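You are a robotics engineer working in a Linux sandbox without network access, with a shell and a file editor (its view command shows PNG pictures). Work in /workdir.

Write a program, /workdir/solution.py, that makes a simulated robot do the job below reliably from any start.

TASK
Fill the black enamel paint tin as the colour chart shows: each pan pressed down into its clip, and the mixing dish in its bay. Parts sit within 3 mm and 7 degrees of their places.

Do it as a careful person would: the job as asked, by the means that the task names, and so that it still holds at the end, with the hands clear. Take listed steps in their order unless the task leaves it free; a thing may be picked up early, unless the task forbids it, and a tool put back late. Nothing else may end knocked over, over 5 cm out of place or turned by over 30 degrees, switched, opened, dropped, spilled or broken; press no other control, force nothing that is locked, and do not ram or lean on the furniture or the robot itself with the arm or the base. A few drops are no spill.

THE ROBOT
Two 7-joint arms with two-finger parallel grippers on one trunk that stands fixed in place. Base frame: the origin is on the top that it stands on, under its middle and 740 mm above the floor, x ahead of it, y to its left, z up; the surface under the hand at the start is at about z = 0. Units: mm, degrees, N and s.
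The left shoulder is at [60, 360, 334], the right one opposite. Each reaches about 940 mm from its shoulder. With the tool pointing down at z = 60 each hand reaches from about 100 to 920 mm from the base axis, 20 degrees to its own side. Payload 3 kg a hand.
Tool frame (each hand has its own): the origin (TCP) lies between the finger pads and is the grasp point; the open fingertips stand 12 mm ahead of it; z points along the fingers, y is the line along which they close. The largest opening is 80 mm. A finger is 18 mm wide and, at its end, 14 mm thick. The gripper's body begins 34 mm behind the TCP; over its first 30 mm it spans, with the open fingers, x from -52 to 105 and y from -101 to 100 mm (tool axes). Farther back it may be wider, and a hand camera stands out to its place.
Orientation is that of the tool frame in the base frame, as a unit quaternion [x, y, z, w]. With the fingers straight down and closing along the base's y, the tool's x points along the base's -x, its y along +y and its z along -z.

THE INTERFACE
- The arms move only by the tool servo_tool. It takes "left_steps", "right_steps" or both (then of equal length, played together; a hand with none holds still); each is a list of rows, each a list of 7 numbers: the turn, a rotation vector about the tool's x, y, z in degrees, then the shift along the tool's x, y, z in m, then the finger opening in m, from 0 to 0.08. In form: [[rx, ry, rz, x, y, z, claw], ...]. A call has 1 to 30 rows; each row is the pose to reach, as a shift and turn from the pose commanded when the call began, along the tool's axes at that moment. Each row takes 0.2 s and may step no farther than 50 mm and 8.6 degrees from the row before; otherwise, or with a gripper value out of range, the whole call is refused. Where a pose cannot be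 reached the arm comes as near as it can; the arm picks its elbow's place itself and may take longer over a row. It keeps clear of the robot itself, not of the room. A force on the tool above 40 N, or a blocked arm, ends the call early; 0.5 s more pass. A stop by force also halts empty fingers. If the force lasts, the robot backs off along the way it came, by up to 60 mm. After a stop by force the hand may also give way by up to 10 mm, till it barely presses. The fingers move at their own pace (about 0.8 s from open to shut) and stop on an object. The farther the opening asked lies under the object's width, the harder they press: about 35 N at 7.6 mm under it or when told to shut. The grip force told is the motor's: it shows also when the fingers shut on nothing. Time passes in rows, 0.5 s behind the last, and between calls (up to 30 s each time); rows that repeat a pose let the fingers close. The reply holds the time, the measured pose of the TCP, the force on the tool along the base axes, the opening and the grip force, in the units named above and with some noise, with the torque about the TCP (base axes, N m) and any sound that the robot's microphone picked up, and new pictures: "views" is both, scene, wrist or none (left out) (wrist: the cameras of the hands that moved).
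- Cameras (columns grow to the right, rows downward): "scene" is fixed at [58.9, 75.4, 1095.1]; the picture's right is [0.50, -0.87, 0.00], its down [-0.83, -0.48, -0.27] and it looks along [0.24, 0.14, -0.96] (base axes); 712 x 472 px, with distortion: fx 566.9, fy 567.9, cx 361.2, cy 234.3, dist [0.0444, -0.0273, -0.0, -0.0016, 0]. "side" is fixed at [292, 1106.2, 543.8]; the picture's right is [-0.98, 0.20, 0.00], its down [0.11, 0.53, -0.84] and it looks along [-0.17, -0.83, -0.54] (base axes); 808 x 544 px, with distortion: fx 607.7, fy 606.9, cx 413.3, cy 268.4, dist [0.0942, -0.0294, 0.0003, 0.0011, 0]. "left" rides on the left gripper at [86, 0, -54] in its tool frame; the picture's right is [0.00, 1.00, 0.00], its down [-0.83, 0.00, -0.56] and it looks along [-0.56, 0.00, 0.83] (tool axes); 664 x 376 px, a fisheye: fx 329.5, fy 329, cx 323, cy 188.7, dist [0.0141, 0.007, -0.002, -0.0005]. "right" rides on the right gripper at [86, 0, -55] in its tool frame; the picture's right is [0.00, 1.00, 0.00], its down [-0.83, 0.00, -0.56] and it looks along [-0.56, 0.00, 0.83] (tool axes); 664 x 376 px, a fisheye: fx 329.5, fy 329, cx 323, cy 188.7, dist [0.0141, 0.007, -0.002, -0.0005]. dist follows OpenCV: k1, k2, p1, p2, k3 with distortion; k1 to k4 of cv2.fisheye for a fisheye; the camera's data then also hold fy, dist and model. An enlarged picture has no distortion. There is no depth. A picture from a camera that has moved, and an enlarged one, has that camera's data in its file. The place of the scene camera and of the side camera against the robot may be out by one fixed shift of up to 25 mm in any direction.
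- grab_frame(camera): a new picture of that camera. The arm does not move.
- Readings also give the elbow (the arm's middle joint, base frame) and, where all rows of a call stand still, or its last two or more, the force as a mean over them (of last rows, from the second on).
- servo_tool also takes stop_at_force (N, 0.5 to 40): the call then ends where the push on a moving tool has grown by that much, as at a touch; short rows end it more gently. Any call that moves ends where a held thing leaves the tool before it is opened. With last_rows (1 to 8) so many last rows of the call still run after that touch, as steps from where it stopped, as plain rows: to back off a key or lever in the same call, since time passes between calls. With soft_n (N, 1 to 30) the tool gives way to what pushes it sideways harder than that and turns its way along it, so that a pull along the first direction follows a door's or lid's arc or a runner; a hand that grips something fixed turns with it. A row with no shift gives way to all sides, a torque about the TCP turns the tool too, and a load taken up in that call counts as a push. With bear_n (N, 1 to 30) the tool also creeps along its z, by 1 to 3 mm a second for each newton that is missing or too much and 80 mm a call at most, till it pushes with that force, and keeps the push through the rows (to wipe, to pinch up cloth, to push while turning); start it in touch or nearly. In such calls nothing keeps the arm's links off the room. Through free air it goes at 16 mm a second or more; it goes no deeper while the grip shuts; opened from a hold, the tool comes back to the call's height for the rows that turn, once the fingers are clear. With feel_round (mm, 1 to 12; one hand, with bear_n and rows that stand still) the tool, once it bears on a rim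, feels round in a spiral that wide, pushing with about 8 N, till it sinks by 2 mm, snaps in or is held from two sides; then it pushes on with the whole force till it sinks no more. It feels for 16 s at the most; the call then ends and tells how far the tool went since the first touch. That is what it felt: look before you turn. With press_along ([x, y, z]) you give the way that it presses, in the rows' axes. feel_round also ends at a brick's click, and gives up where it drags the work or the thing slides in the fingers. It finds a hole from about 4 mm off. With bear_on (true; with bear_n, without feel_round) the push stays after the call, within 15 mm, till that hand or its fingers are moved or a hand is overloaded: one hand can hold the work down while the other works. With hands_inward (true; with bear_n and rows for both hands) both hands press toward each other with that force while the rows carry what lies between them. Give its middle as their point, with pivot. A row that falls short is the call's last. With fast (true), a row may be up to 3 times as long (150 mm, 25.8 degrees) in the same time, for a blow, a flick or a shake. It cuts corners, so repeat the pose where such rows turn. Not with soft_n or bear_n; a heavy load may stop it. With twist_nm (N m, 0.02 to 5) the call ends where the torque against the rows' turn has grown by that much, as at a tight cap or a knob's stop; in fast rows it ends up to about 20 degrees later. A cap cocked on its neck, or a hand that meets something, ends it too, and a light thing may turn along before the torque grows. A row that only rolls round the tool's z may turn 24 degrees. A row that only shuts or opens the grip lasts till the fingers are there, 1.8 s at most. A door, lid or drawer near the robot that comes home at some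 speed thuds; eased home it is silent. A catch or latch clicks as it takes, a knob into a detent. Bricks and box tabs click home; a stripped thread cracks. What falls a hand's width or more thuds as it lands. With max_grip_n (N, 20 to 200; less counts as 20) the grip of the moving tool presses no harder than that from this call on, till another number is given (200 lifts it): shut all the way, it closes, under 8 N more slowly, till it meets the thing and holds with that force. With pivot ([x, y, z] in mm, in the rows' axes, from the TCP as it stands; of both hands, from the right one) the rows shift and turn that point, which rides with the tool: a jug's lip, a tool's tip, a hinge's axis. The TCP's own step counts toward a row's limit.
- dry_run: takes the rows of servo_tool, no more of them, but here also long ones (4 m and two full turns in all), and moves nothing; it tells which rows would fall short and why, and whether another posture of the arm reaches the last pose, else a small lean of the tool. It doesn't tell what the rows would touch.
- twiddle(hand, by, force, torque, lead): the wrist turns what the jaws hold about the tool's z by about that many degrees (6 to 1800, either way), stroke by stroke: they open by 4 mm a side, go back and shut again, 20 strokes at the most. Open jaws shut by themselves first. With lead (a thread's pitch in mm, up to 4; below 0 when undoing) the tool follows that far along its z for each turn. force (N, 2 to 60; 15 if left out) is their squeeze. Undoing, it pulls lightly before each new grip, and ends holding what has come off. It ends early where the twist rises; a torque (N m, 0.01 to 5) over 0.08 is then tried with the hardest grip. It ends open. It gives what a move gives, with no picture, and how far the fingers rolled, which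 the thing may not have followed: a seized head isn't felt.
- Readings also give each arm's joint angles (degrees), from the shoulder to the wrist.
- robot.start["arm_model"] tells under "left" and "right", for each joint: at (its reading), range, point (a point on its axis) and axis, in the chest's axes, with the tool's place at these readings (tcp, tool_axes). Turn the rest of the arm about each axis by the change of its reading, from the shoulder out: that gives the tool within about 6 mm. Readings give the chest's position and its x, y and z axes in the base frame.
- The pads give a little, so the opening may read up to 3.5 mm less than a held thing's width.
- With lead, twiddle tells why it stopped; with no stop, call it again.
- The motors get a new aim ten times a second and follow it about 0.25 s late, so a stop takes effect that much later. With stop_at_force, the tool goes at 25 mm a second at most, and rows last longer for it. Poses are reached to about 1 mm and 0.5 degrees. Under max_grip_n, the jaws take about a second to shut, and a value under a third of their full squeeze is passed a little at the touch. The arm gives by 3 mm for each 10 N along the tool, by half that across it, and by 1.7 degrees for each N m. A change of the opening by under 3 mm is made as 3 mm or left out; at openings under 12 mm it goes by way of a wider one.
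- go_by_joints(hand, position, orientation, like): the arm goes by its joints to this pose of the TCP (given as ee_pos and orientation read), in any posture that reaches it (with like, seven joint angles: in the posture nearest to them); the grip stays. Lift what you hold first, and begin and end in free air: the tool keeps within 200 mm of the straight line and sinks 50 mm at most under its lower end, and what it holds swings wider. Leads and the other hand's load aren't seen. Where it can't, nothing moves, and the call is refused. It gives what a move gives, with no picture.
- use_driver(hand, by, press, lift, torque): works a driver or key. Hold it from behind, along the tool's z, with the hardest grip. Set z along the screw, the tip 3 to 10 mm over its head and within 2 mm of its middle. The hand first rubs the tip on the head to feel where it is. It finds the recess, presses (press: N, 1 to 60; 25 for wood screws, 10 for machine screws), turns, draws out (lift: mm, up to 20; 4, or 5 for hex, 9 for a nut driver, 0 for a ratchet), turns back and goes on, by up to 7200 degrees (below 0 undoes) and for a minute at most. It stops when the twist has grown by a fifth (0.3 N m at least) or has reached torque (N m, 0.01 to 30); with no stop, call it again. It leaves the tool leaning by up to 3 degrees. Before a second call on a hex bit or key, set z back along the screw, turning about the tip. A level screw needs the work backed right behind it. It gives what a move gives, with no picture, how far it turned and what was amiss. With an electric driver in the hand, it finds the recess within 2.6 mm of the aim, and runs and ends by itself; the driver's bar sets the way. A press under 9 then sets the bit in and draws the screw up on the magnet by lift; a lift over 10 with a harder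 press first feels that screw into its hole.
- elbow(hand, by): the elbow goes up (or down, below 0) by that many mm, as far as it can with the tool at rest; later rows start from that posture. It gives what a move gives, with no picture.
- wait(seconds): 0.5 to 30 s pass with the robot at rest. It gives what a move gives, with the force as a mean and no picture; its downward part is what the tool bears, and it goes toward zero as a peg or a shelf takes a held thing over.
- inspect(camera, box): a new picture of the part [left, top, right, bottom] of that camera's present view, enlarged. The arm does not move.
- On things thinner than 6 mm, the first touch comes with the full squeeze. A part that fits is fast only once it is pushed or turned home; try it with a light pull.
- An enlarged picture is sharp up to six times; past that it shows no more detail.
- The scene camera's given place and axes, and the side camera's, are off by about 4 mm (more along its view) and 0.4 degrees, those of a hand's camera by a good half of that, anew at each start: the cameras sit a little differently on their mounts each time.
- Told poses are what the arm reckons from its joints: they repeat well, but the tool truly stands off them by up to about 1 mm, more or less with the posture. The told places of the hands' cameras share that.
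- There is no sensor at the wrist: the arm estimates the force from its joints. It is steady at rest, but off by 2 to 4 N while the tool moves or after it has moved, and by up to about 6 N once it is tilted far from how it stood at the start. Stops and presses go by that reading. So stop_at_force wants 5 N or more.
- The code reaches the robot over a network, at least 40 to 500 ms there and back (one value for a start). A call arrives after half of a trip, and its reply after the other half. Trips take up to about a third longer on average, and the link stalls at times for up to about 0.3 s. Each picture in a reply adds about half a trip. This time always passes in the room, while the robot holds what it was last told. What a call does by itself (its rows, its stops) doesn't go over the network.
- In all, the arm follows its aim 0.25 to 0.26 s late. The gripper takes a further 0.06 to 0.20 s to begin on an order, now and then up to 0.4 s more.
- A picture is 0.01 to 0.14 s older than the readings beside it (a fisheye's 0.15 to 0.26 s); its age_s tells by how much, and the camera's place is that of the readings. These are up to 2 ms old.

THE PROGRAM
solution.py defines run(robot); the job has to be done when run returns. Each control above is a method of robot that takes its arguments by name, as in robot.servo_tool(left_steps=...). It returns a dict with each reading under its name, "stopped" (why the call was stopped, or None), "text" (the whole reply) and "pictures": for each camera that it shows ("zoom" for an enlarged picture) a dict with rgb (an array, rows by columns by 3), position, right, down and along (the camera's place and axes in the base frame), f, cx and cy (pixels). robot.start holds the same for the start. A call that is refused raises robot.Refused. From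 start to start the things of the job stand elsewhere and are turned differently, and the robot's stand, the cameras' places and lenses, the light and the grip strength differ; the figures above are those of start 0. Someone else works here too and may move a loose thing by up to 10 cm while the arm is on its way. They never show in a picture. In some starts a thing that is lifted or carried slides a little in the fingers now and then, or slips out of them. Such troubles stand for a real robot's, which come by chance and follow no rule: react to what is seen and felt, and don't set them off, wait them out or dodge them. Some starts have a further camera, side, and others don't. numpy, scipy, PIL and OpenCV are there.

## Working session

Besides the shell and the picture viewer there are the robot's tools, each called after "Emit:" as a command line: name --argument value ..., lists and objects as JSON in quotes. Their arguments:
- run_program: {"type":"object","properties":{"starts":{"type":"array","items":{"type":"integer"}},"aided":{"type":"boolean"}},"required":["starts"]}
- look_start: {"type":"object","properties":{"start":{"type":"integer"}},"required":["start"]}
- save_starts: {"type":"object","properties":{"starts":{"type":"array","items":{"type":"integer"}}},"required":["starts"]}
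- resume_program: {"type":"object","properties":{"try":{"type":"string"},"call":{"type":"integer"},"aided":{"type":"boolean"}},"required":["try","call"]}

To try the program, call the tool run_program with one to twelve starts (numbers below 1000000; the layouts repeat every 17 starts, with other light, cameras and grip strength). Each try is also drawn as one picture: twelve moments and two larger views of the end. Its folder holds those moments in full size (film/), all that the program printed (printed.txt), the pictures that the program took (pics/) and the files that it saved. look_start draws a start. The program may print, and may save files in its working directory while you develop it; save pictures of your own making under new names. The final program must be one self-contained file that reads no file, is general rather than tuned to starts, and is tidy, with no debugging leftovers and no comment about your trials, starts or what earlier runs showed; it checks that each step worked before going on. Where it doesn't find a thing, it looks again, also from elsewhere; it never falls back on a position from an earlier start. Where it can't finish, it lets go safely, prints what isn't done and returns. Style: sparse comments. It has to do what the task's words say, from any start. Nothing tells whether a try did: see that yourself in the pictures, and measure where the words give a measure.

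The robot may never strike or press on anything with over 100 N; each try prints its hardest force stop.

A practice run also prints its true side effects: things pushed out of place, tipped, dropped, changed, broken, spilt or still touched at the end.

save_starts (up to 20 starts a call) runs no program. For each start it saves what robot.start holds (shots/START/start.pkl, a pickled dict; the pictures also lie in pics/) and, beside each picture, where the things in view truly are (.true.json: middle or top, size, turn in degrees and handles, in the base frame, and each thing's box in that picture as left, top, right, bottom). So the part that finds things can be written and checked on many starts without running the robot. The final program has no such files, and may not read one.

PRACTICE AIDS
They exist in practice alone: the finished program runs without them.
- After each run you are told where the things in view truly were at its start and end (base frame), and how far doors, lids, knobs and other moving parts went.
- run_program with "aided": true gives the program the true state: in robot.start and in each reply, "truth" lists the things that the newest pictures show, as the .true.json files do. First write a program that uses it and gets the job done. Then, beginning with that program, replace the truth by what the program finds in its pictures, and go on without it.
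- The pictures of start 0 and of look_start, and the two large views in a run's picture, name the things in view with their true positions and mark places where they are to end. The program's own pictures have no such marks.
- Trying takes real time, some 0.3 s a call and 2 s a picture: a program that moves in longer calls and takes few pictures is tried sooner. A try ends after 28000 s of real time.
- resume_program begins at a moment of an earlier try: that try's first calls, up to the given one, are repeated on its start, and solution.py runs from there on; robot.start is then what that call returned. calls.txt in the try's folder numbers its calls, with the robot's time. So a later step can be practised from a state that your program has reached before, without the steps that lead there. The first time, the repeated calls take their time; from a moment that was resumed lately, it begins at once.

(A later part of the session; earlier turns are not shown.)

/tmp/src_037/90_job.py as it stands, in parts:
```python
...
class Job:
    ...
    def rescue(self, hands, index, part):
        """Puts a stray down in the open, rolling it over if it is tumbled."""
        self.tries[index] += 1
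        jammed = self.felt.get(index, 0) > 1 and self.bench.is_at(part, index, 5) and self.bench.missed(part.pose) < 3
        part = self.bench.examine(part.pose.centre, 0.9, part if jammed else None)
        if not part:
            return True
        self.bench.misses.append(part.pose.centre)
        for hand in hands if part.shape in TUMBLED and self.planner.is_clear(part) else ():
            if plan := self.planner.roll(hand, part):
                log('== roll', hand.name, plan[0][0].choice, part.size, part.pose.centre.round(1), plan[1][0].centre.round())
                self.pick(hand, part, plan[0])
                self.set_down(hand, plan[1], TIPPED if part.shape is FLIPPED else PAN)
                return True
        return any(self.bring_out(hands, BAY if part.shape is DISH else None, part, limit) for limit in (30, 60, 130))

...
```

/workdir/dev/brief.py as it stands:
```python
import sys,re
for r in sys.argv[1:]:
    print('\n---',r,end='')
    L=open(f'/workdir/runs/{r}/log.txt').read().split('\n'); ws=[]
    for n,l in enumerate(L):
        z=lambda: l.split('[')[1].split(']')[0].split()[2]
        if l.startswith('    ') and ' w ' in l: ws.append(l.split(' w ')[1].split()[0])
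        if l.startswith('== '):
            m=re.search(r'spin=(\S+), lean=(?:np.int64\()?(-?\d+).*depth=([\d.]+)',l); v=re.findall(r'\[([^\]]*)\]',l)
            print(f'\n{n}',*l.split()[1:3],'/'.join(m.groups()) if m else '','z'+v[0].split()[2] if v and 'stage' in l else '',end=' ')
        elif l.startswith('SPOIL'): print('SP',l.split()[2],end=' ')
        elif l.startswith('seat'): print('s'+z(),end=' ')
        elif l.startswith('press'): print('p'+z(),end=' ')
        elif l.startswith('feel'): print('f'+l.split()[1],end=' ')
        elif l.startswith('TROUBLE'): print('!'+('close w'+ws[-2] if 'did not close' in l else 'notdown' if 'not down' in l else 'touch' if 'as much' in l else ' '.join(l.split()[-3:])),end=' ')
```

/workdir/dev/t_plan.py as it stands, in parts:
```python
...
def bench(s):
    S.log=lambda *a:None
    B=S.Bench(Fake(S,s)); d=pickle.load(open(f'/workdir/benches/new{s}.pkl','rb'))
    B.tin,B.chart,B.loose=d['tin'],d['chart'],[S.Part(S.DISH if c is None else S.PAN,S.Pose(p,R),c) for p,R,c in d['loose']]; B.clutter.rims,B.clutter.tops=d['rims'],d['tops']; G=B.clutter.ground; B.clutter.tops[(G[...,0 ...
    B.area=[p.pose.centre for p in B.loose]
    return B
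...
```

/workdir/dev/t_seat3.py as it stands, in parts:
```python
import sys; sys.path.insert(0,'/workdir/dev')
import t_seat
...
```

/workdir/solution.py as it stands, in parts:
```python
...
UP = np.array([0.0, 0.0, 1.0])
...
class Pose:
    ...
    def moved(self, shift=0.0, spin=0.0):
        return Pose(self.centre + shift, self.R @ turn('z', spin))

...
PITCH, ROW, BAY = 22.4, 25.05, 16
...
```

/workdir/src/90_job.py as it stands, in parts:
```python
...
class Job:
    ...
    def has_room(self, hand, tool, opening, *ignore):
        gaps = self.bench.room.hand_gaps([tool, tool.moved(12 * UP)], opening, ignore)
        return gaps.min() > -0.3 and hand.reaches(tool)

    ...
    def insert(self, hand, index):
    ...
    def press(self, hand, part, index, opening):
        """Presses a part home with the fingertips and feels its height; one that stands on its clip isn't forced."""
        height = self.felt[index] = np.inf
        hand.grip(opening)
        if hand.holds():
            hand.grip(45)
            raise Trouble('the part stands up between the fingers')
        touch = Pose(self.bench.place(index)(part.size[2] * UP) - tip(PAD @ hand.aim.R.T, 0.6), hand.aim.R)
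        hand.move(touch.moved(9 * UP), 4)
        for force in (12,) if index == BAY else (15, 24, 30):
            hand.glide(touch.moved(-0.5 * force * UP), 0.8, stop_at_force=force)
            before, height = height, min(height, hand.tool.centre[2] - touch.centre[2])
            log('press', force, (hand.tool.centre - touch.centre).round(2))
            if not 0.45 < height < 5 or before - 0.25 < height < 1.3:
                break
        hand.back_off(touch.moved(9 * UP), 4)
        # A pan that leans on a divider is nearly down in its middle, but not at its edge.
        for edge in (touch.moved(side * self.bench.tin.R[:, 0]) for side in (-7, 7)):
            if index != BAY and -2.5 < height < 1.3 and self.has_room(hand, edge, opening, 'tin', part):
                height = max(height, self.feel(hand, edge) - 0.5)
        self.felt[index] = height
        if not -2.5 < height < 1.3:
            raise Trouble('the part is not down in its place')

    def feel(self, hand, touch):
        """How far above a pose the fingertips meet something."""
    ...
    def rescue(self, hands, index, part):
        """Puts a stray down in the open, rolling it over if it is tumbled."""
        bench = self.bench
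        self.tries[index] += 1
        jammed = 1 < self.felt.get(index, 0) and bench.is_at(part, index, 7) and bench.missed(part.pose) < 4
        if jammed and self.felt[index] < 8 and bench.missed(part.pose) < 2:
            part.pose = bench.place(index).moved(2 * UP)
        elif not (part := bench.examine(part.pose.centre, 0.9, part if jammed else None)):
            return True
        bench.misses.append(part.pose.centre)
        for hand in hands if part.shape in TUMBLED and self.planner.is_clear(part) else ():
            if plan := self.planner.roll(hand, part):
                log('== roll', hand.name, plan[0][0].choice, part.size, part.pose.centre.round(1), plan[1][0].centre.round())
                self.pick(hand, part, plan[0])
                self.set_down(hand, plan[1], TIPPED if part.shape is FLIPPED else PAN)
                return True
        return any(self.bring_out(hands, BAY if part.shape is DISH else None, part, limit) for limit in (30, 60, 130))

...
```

```bash
cd /workdir; python3 dev/brief.py $(ls runs | grep ^038) | cut -c1-160; echo; grep -h -B3 -i "force on\|stopped\|measured one" runs/038_*/log.txt | grep -i "measured one" | cut -c1-200
```

```text
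--- 038_start1
70 direct 1 0/20/5.2  SP -3.1 s4.66 p1.46 p1.66 p2.06 !notdown 
112 stage None 180/0/5.2 z10. 
135 direct 1 180/0/5.2  s1.9 s0.2 p0.2 f0.2 f0.3 
174 direct 2 180/20/5.2  SP 3.1 s4.56 s-0.14 p-0.04 f0.06 f0.16 
216 direct 4 0/45/5.2  SP -3.2 s4.41 s4.01 s1.31 p1.61 p1.61 p1.71 !notdown 
263 stage None 180/0/5.2 z10. 
285 direct 4 0/0/5.2  s0. p0.3 f0.2 f0.2 
322 direct 3 0/10/5.2  SP -2.2 s4.72 p2.32 p2.72 p2.72 !notdown 
367 stage None 180/0/5.2 z10. 
391 direct 3 0/0/5.2  s-0.4 p0.3 f0.3 f0.2 
428 direct 0 180/45/5.2  SP 3.0 s4.51 s3.61 s0.71 p1.11 p1.01 f-0.79 f3.41 !notdown 
483 stage None 180/0/5.2 z10. 
508 direct 0 180/0/5.2  s-0.3 p0. f0.4 f0.1 
545 stage 5 270/0/5.2 z0. 
568 direct 5 180/30/5.2  SP -2.7 s4.83 p1.53 p1.73 p1.73 !notdown 
608 stage None 180/0/5.2 z10. 
632 direct 5 0/0/5.2  s0.4 p0.2 f0.1 f0.2 
--- 038_start10
70 direct 10 0/45/5.2  SP -2.4 s0.11 p0.01 f-0.09 f0.11 
110 direct 11 0/10/5.2  SP -2.8 s4.52 s4.02 s4.02 p1.92 p1.92 p2.02 !notdown 
160 stage None 180/0/5.2 z10. 
186 direct 11 0/0/5.2  !where it was 
198 direct 11 180/0/5.2  s-0.3 p-0.1 f0.1 f-0.1 
235 direct 12 180/0/5.2  SP -2.3 s4.6 p4.6 p-0.1 f-0.1 f0.1 
278 direct 15 0/-10/5.2  SP -2.6 s2.62 s-0.18 p-0.18 f0.02 f-0.28 
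320 direct 13 0/10/5.2  SP 3.0 s4.82 p2.42 p2.52 p2.52 !notdown 
365 stage None 180/-10/5.2 z10. 
389 direct 13 180/0/5.2  s2.9 s-0.3 p0.1 f0.0 f0.1 
431 stage 14 270/0/5.2 z0. 
453 direct 14 180/45/5.2  SP -3.3 s3.31 s0.61 p1.41 p1.51 p1.41 !notdown 
495 stage None 180/0/5.2 z10. 
520 direct 14 180/0/5.2  s-0.1 p-0.1 f0.1 f-0.2 
--- 038_start13
70 direct 2 180/-10/5.2  SP -3.0 s4.62 p2.32 p2.52 p2.52 !notdown 
116 stage None 180/0/5.2 z10. 
140 direct 2 0/0/5.2  s3.5 s3.3 s-0.5 p0. f0.3 f0.0 
181 direct 3 180/45/5.2  SP -2.6 s4.81 p0.11 f-0.09 f0.01 
223 direct 4 0/10/5.2  SP 2.6 s4.92 p1.12 p1.42 f0.22 f1.62 
267 direct 5 0/30/5.2  SP 3.0 s4.53 s3.53 s0.73 p1.83 p1.93 p1.33 !notdown 
312 stage None 180/0/5.2 z10. 
334 direct 5 0/0/5.2  s-0.4 p0.1 f0.1 f0.2 
371 direct 7 0/10/5.2  SP 2.6 s4.42 s4.12 s2.92 p0.92 p1.32 f-0.78 f3.22 !notdown 
425 stage None 180/0/5.2 z10. 
449 direct 7 0/10/5.2  s1.42 s-0.08 p-0.18 f-0.18 f-0.08 
488 direct 6 180/30/5.2  SP 2.2 s2.43 s-0.37 p-0.17 f-0.27 f-0.27 
--- 038_start15
70 direct 11 0/20/5.2  SP -2.7 s4.56 s4.56 s4.16 p3.66 p1.76 p1.76 !notdown 
121 stage None 0/0/5.2 z10. 
145 direct 11 180/0/5.2  s1.6 s-0.1 p0.3 f0.3 f0.3 
184 direct 12 180/-20/5.2  SP 2.5 s3.36 s0.66 p0.36 f0.16 f0.26 
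224 direct 14 0/30/5.2  SP 3.2 s4.73 p1.63 p1.83 p1.83 !notdown 
268 stage None 180/0/5.2 z10. 
290 direct 14 0/0/5.2  s3.7 s3.3 s3.2 s0.3 p0.3 f0.3 f0.3 
340 direct 15 180/-20/5.2  SP 2.6 s4.81 p1.96 p2.16 p2.16 !notdown 
383 stage None 180/0/5.2 z10. 
405 direct 15 0/0/5.2  s2.4 s-0.1 p0.3 f0.5 f0.4 
444 direct 13 180/-20/5.2  SP -3.1 s4.66 p2.06 p2.16 p2.26 !notdown 
486 stage None 0/0/5.2 z10. 
510 direct 13 180/0/5.2  s3. s0.2 p0.4 f0.2 f0.4 
549 direct 10 0/30/5.2  SP -3.2 s4.63 p3.43 p1.33 p1.73 !notdown 
593 stage None 0/0/5.2 z10. 
618 direct 10 180/0/5.2  s2.55 s-0.25 p0.3 f0.3 f0.4 
--- 038_start4
70 direct 2 180/10/5.2  SP 2.5 s4.22 s3.52 s-0.38 p0.02 f-0.08 f-0.08 
115 direct 3 0/-20/5.2  SP -2.7 s3.36 s-0.74 p-0.04 f-0.04 f-0.24 
159 direct 5 0/20/5.2  SP -3.1 s4.66 p1.26 p1.76 f3.96 !notdown 
202 stage None 180/0/5.2 z10. 
227 direct 5 0/0/5.2  s0.3 p0.4 f0.1 f0.2 
265 direct 7 0/45/5.2  SP 2.4 s4.51 s3.61 s0.91 p1.81 p1.81 p1.81 !notdown 
313 stage None 180/0/5.2 z10. 
338 direct 7 180/0/5.2  s0.2 p0.1 f-0.2 f0.1 
375 direct 6 180/45/5.2  SP -2.3 s-0.39 p-0.49 f-0.39 f-0.19 
416 stage 4 90/-20/5.2 z0. 
437 direct 4 0/-20/5.2  SP 2.5 s4.41 s4.21 s2.71 p3.56 p2.26 p2.36 !notdown 
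483 stage None 180/0/5.2 z10. 
509 direct 4 0/0/5.2  s-0.2 p0.3 f0.0 f0.2 
--- 038_start6
71 direct 0 0/-20/5.2  SP 2.7 s4.46 s4.36 s3.76 p1.86 p1.86 p1.96 !notdown 
118 stage None 0/0/5.2 z10. 
143 direct 0 180/0/5.2  s-0.2 p0. f0.2 f0.3 
180 direct 2 180/-20/5.2  SP 2.3 s4.36 s4.36 s3.06 p1.56 p1.36 p1.86 !notdown 
224 stage None 180/10/5.2 z10. 
249 direct 1 180/45/5.2  SP -3.1 s4.21 s3.61 s0.11 p0.51 p0.41 f0.81 f0.61 
297 direct 2 0/10/5.2  s-0.08 p0.42 f0.42 f0.42 
334 direct 3 0/-10/5.2  SP -2.4 s-0.38 p0.52 p0.52 f0.42 f0.32 
378 direct 4 180/-20/5.2  SP -2.5 s3.06 s2.96 s0.26 p0.43 f0.63 f0.43 
420 direct 5 0/10/5.2  SP -3.1 s4.32 s4.32 s3.82 p2.02 p2.22 p2.12 !notdown 
467 stage None 0/0/5.2 z10. 
491 direct 5 180/0/5.2  s0. p-0.1 f0.0 f0.2 
--- 038_start7
70 direct 8 0/-20/5.2  SP 2.2 s2.16 s1.46 s-0.54 p-0.04 f-0.14 f-0.24 
117 direct 10 180/20/5.2  SP -3.1 s4.66 p1.36 p1.46 p1.56 !notdown 
157 stage None 0/0/5.2 z10. 
180 direct 10 0/10/5.2  s3.02 s0.12 p-0.08 f-0.08 f0.02 
221 direct 11 0/-20/5.2  SP 2.5 s3.06 s-0.34 p-0.14 f-0.24 f-0.14 
264 direct 13 0/-10/5.2  SP 3.4 s2.92 s2.52 s-0.78 p-0.08 f-0.08 f-0.08 
308 stage 9 90/0/5.2 z0. 
328 direct 9 0/10/5.2  SP 2.9 s0.27 p-0.18 f0.12 f0.12 
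366 stage 12 90/0/5.2 z0. 
387 direct 12 0/-10/5.2  SP -2.5 s11.52 !in the place 
425 direct 12 0/0/5.2  s3.2 s0.3 p-0.1 f0.2 f0.1 
--- 038_start8
70 direct 13 0/-20/5.2  SP 2.8 s4.56 s4.26 s4.16 p3.86 p2.16 p2.16 !notdown 
124 stage None 180/0/5.2 z10. 
150 direct 12 0/10/5.2  SP 3.1 s4.52 s4.32 s-0.88 p-0.08 f0.02 f0.02 
193 direct 13 180/10/5.2  s3.32 s0.62 p0.12 f-0.18 f-0.08 
234 direct 14 0/-20/5.2  SP -2.4 s3.76 s2.96 s-0.34 p-0.14 f-0.14 f0.06 
276 direct 10 180/30/5.2  !for the fingers 
294 direct 11 0/10/5.2  SP 3.1 s3.42 s2.72 s-0.28 p0.32 f0.12 f0.22 
344 stage 10 270/30/5.2 z0. 
368 direct 10 180/30/5.2  SP 3.3 s4.38 s3.08 s1.78 p0.23 f-1.77 f2.23 !notdown 
419 stage None 0/0/5.2 z10. 
444 direct 10 180/0/5.2  s0.2 p0.2 f0.0 f-0.1 
483 stage 15 90/0/5.2 z0. 
505 direct 15 180/20/5.2  SP 2.6 s4.06 s4.06 s3.66 p1.26 p1.66 f-0.14 f3.06 !notdown 
555 stage None 180/0/5.2 z10. 
581 direct 15 0/10/5.2  s0.12 p-0.08 f0.12 f0.22 

    303.8 r [272.4 280.1  32.1] w 15.8 q 39 55 36 93 -42 46 9 F [-0.5, -0.1, 1.8] stopped in row 12 (right hand): the force on the tool passed its limit at 40 N (the readings are from after the stop);
    147.4 l [401.  214.4  36.3] w 15.7 q 20 18 2 146 2 35 3 F [0.9, 1.3, 0.4] stopped in row 9 (left hand): the force on the tool passed its limit at 47 N (the readings are from after the stop); the c
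    603.4 l [360.2 226.2  36.8] w 15.5 q 18 14 4 154 2 31 -175 F [0.1, 0.9, -1.1] stopped in row 3 (left hand): the force on the tool passed its limit at 40 N (the readings are from after the stop); t
    735.0 l [424.9 208.1  36.4] w 15.7 q 20 24 1 134 2 51 3 F [1.2, 1.2, -0.2] stopped in row 8 (left hand): the force on the tool passed its limit at 40 N (the readings are from after the stop); the 
    475.0 l [313.6 170.1  29.6] w 29.0 q 28 14 6 156 9 28 -170 F [0.5, -1.4, 2.8] stopped in row 11 (left hand): the force on the tool passed its limit at 52 N (the readings are from after the stop); 
    146.3 l [244.4 158.9  38.4] w 15.8 q -29 30 67 160 -68 48 -166 F [-1.5, 1.2, 1.9] stopped in row 10 (left hand): the force on the tool passed its limit at 40 N (the readings are from after the sto
```

```bash
cd /workdir && python3 - <<'EOF'
import sys; sys.path.insert(0,'/workdir/dev'); from ed import *
J='90_job.py'
sub(J,'''        # A pan that leans on a divider is nearly down in its middle, but not at its edge.
        for edge in (touch.moved(side * self.bench.tin.R[:, 0]) for side in (-7, 7)):
            if index != BAY and -2.5 < height < 1.3 and self.has_room(hand, edge, opening, 'tin', part):
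                height = max(height, self.feel(hand, edge) - 0.5)
''','''        if index != BAY and -2.5 < height < 1.3:
            # A pan that leans on a divider is nearly down in its middle, but not level.
            edges = [touch.moved(side * np.cross(UP, touch.R[:, 1])) for side in (-7, 7)]
            heights = [self.feel(hand, edge) for edge in edges if self.has_room(hand, edge, opening, 'tin', part)]
            height = max(height, np.ptp([height, *heights]))
''')
sub(J,"jammed = 1 < self.felt.get(index, 0) and","jammed = self.felt.get(index, 0) > 1 and")
EOF
dev/final.sh && awk 'length>120' solution.py | wc -l; grep -n "log(\|keep(\|traceback\|pickle\|open(" solution.py; python3 -m pyflakes solution.py 2>&1 | head; diff /tmp/final_036.py solution.py; cp solution.py /tmp/final_039.py; rm -rf /tmp/src_039; cp -r src /tmp/src_039
```

```text
built final
0
707:        uneven = [np.abs(np.log(top / np.median(top))).clip(max=0.15).mean() for top in tops if len(top) > 100]
737:    light = cv2.GaussianBlur(np.log(view.sample(points).sum(2) + 30.0), (0, 0), 1.5)
773:        warmth = np.log(colour[..., 0] / colour[..., 2])
775:        strip &= warmth > np.log(np.median((view.rgb[..., 0] + 12.0) / (view.rgb[..., 2] + 12.0))) + 0.2
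794:            slope *= ndimage.minimum_filter(np.log((image[..., 0] + 12) / (image[..., 2] + 12)), 5) < 0.25
python3.13: No module named pyflakes
1224c1224
<         low, high = (9, 12.5) if self.in_line(shape, pose) else (3.5 if self.over_tin(pose) else -7, np.inf)
---
>         low, high = (9, 12.5) if self.may_be_clip(shape, pose) else (3.5 if self.over_tin(pose) else -7, np.inf)
1228,1229c1228,1229
<     def in_line(self, shape, pose):
<         """Whether a pan would lie square in a row of clips, where an empty clip looks much like one."""
---
>     def in_line(self, pose):
>         """Whether a pan would lie square in a row of clips."""
1231c1231
<         return (shape is FLIPPED and (np.abs(top - PLACES[:BAY])[:, :2] < (12, 7)).all(1).any()
---
>         return ((np.abs(top - PLACES[:BAY])[:, :2] < (12, 7)).all(1).any()
1233a1234,1237
>     def may_be_clip(self, shape, pose):
>         """An empty clip looks much like a pan that lies paint down."""
>         return shape is FLIPPED and self.in_line(pose)
> 
1254c1258
<             score -= 0.1 * (self.missed(pose) + self.in_line(shape, pose))
---
>             score -= 0.1 * (self.missed(pose) + self.may_be_clip(shape, pose))
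1382,1383c1386,1387
<         skew = wrap(self.spin, 90)
<         return ((self.lean / 12) ** 2 + np.sqrt(3 * abs(self.shift)) + (6 + (skew / 15) ** 2 if skew else 0)
---
>         skew, lean = wrap(self.spin, 90), max(self.lean / 12, -self.lean / 7)
>         return (lean ** 2 + np.sqrt(3 * abs(self.shift)) + (6 + (skew / 15) ** 2 if skew else 0)
1579c1583
<         """Every way to take a part up, also askew or off its middle."""
---
>         """Every way to take a part up, also askew or off its middle; out of a clip, by its ends if possible."""
1588c1592,1594
<         return self.picks(hand, part, options) or self.picks(hand, part, last_resort)
---
>         picks = self.picks(hand, part, options) or self.picks(hand, part, last_resort)
>         stuck = part.shape is not DISH and self.bench.in_line(part.pose)
>         return by_cost(replace(pick, cost=pick.cost + 30 * bool(stuck and pick.choice.spin % 180)) for pick in picks)
1616c1622
< NUDGES = [(0, 0), (0, 0), (0.9, 0), (-0.9, 0), (0, 1.2), (0, -1.2), (1.8, 0), (-1.8, 0)]
---
> NUDGES = [(0, 0), (0, 0), (1, 0), (-1, 0), (0, 1.2), (0, -1.2), (2, 0), (-2, 0), (0, 0)]
1633,1634c1639,1640
<     def has_room(self, hand, tool, opening, ignore):
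<         gaps = self.bench.room.hand_gaps([tool, tool.moved(12 * UP)], opening, (ignore,))
---
>     def has_room(self, hand, tool, opening, *ignore):
>         gaps = self.bench.room.hand_gaps([tool, tool.moved(12 * UP)], opening, ignore)
1708c1714,1715
<             height = self.lower(hand, tool, (8,) if across or index == BAY else (8, 16, 26))
---
>             # A pan that stops higher than its clip would stop it stands on a divider, so it is first tried elsewhere.
>             height = self.lower(hand, tool, 0 if across or index == BAY else 3.55 if count < len(NUDGES) - 1 else 4.6)
1717,1718c1724,1725
<     def lower(self, hand, tool, forces):
<         """Takes the held part down into its place, pushes it home and tells how far above it stays."""
---
>     def lower(self, hand, tool, push_from):
>         """Takes the held part down into its place, pushes on if it is low enough and tells how far above it stays."""
1720c1727
<         for force in forces:
---
>         for force in (8, 16, 26):
1727c1734
<             if not 0.8 < height < 4.6:
---
>             if not 0.8 < height < push_from:
1745d1751
<         self.felt[index] = height
1746a1753,1758
>         if index != BAY and -2.5 < height < 1.3:
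>             # A pan that leans on a divider is nearly down in its middle, but not level.
>             edges = [touch.moved(side * np.cross(UP, touch.R[:, 1])) for side in (-7, 7)]
>             heights = [self.feel(hand, edge) for edge in edges if self.has_room(hand, edge, opening, 'tin', part)]
>             height = max(height, np.ptp([height, *heights]))
>         self.felt[index] = height
1749a1762,1769
>     def feel(self, hand, touch):
>         """How far above a pose the fingertips meet something."""
>         hand.move(touch.moved(9 * UP), 4)
>         hand.glide(touch.moved(-2 * UP), 1, stop_at_force=6)
>         height = hand.tool.centre[2] - touch.centre[2]
>         hand.back_off(touch.moved(9 * UP), 4)
>         return height
> 
1831a1852
>         bench = self.bench
1833,1835c1854,1857
<         jammed = self.felt.get(index, 0) > 1 and self.bench.is_at(part, index, 5) and self.bench.missed(part.pose) < 3
<         part = self.bench.examine(part.pose.centre, 0.9, part if jammed else None)
<         if not part:
---
>         jammed = self.felt.get(index, 0) > 1 and bench.is_at(part, index, 7) and bench.missed(part.pose) < 4
>         if jammed and self.felt[index] < 8 and bench.missed(part.pose) < 2:
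>             part.pose = bench.place(index).moved(2 * UP)
>         elif not (part := bench.examine(part.pose.centre, 0.9, part if jammed else None)):
1837c1859
<         self.bench.misses.append(part.pose.centre)
---
>         bench.misses.append(part.pose.centre)
```

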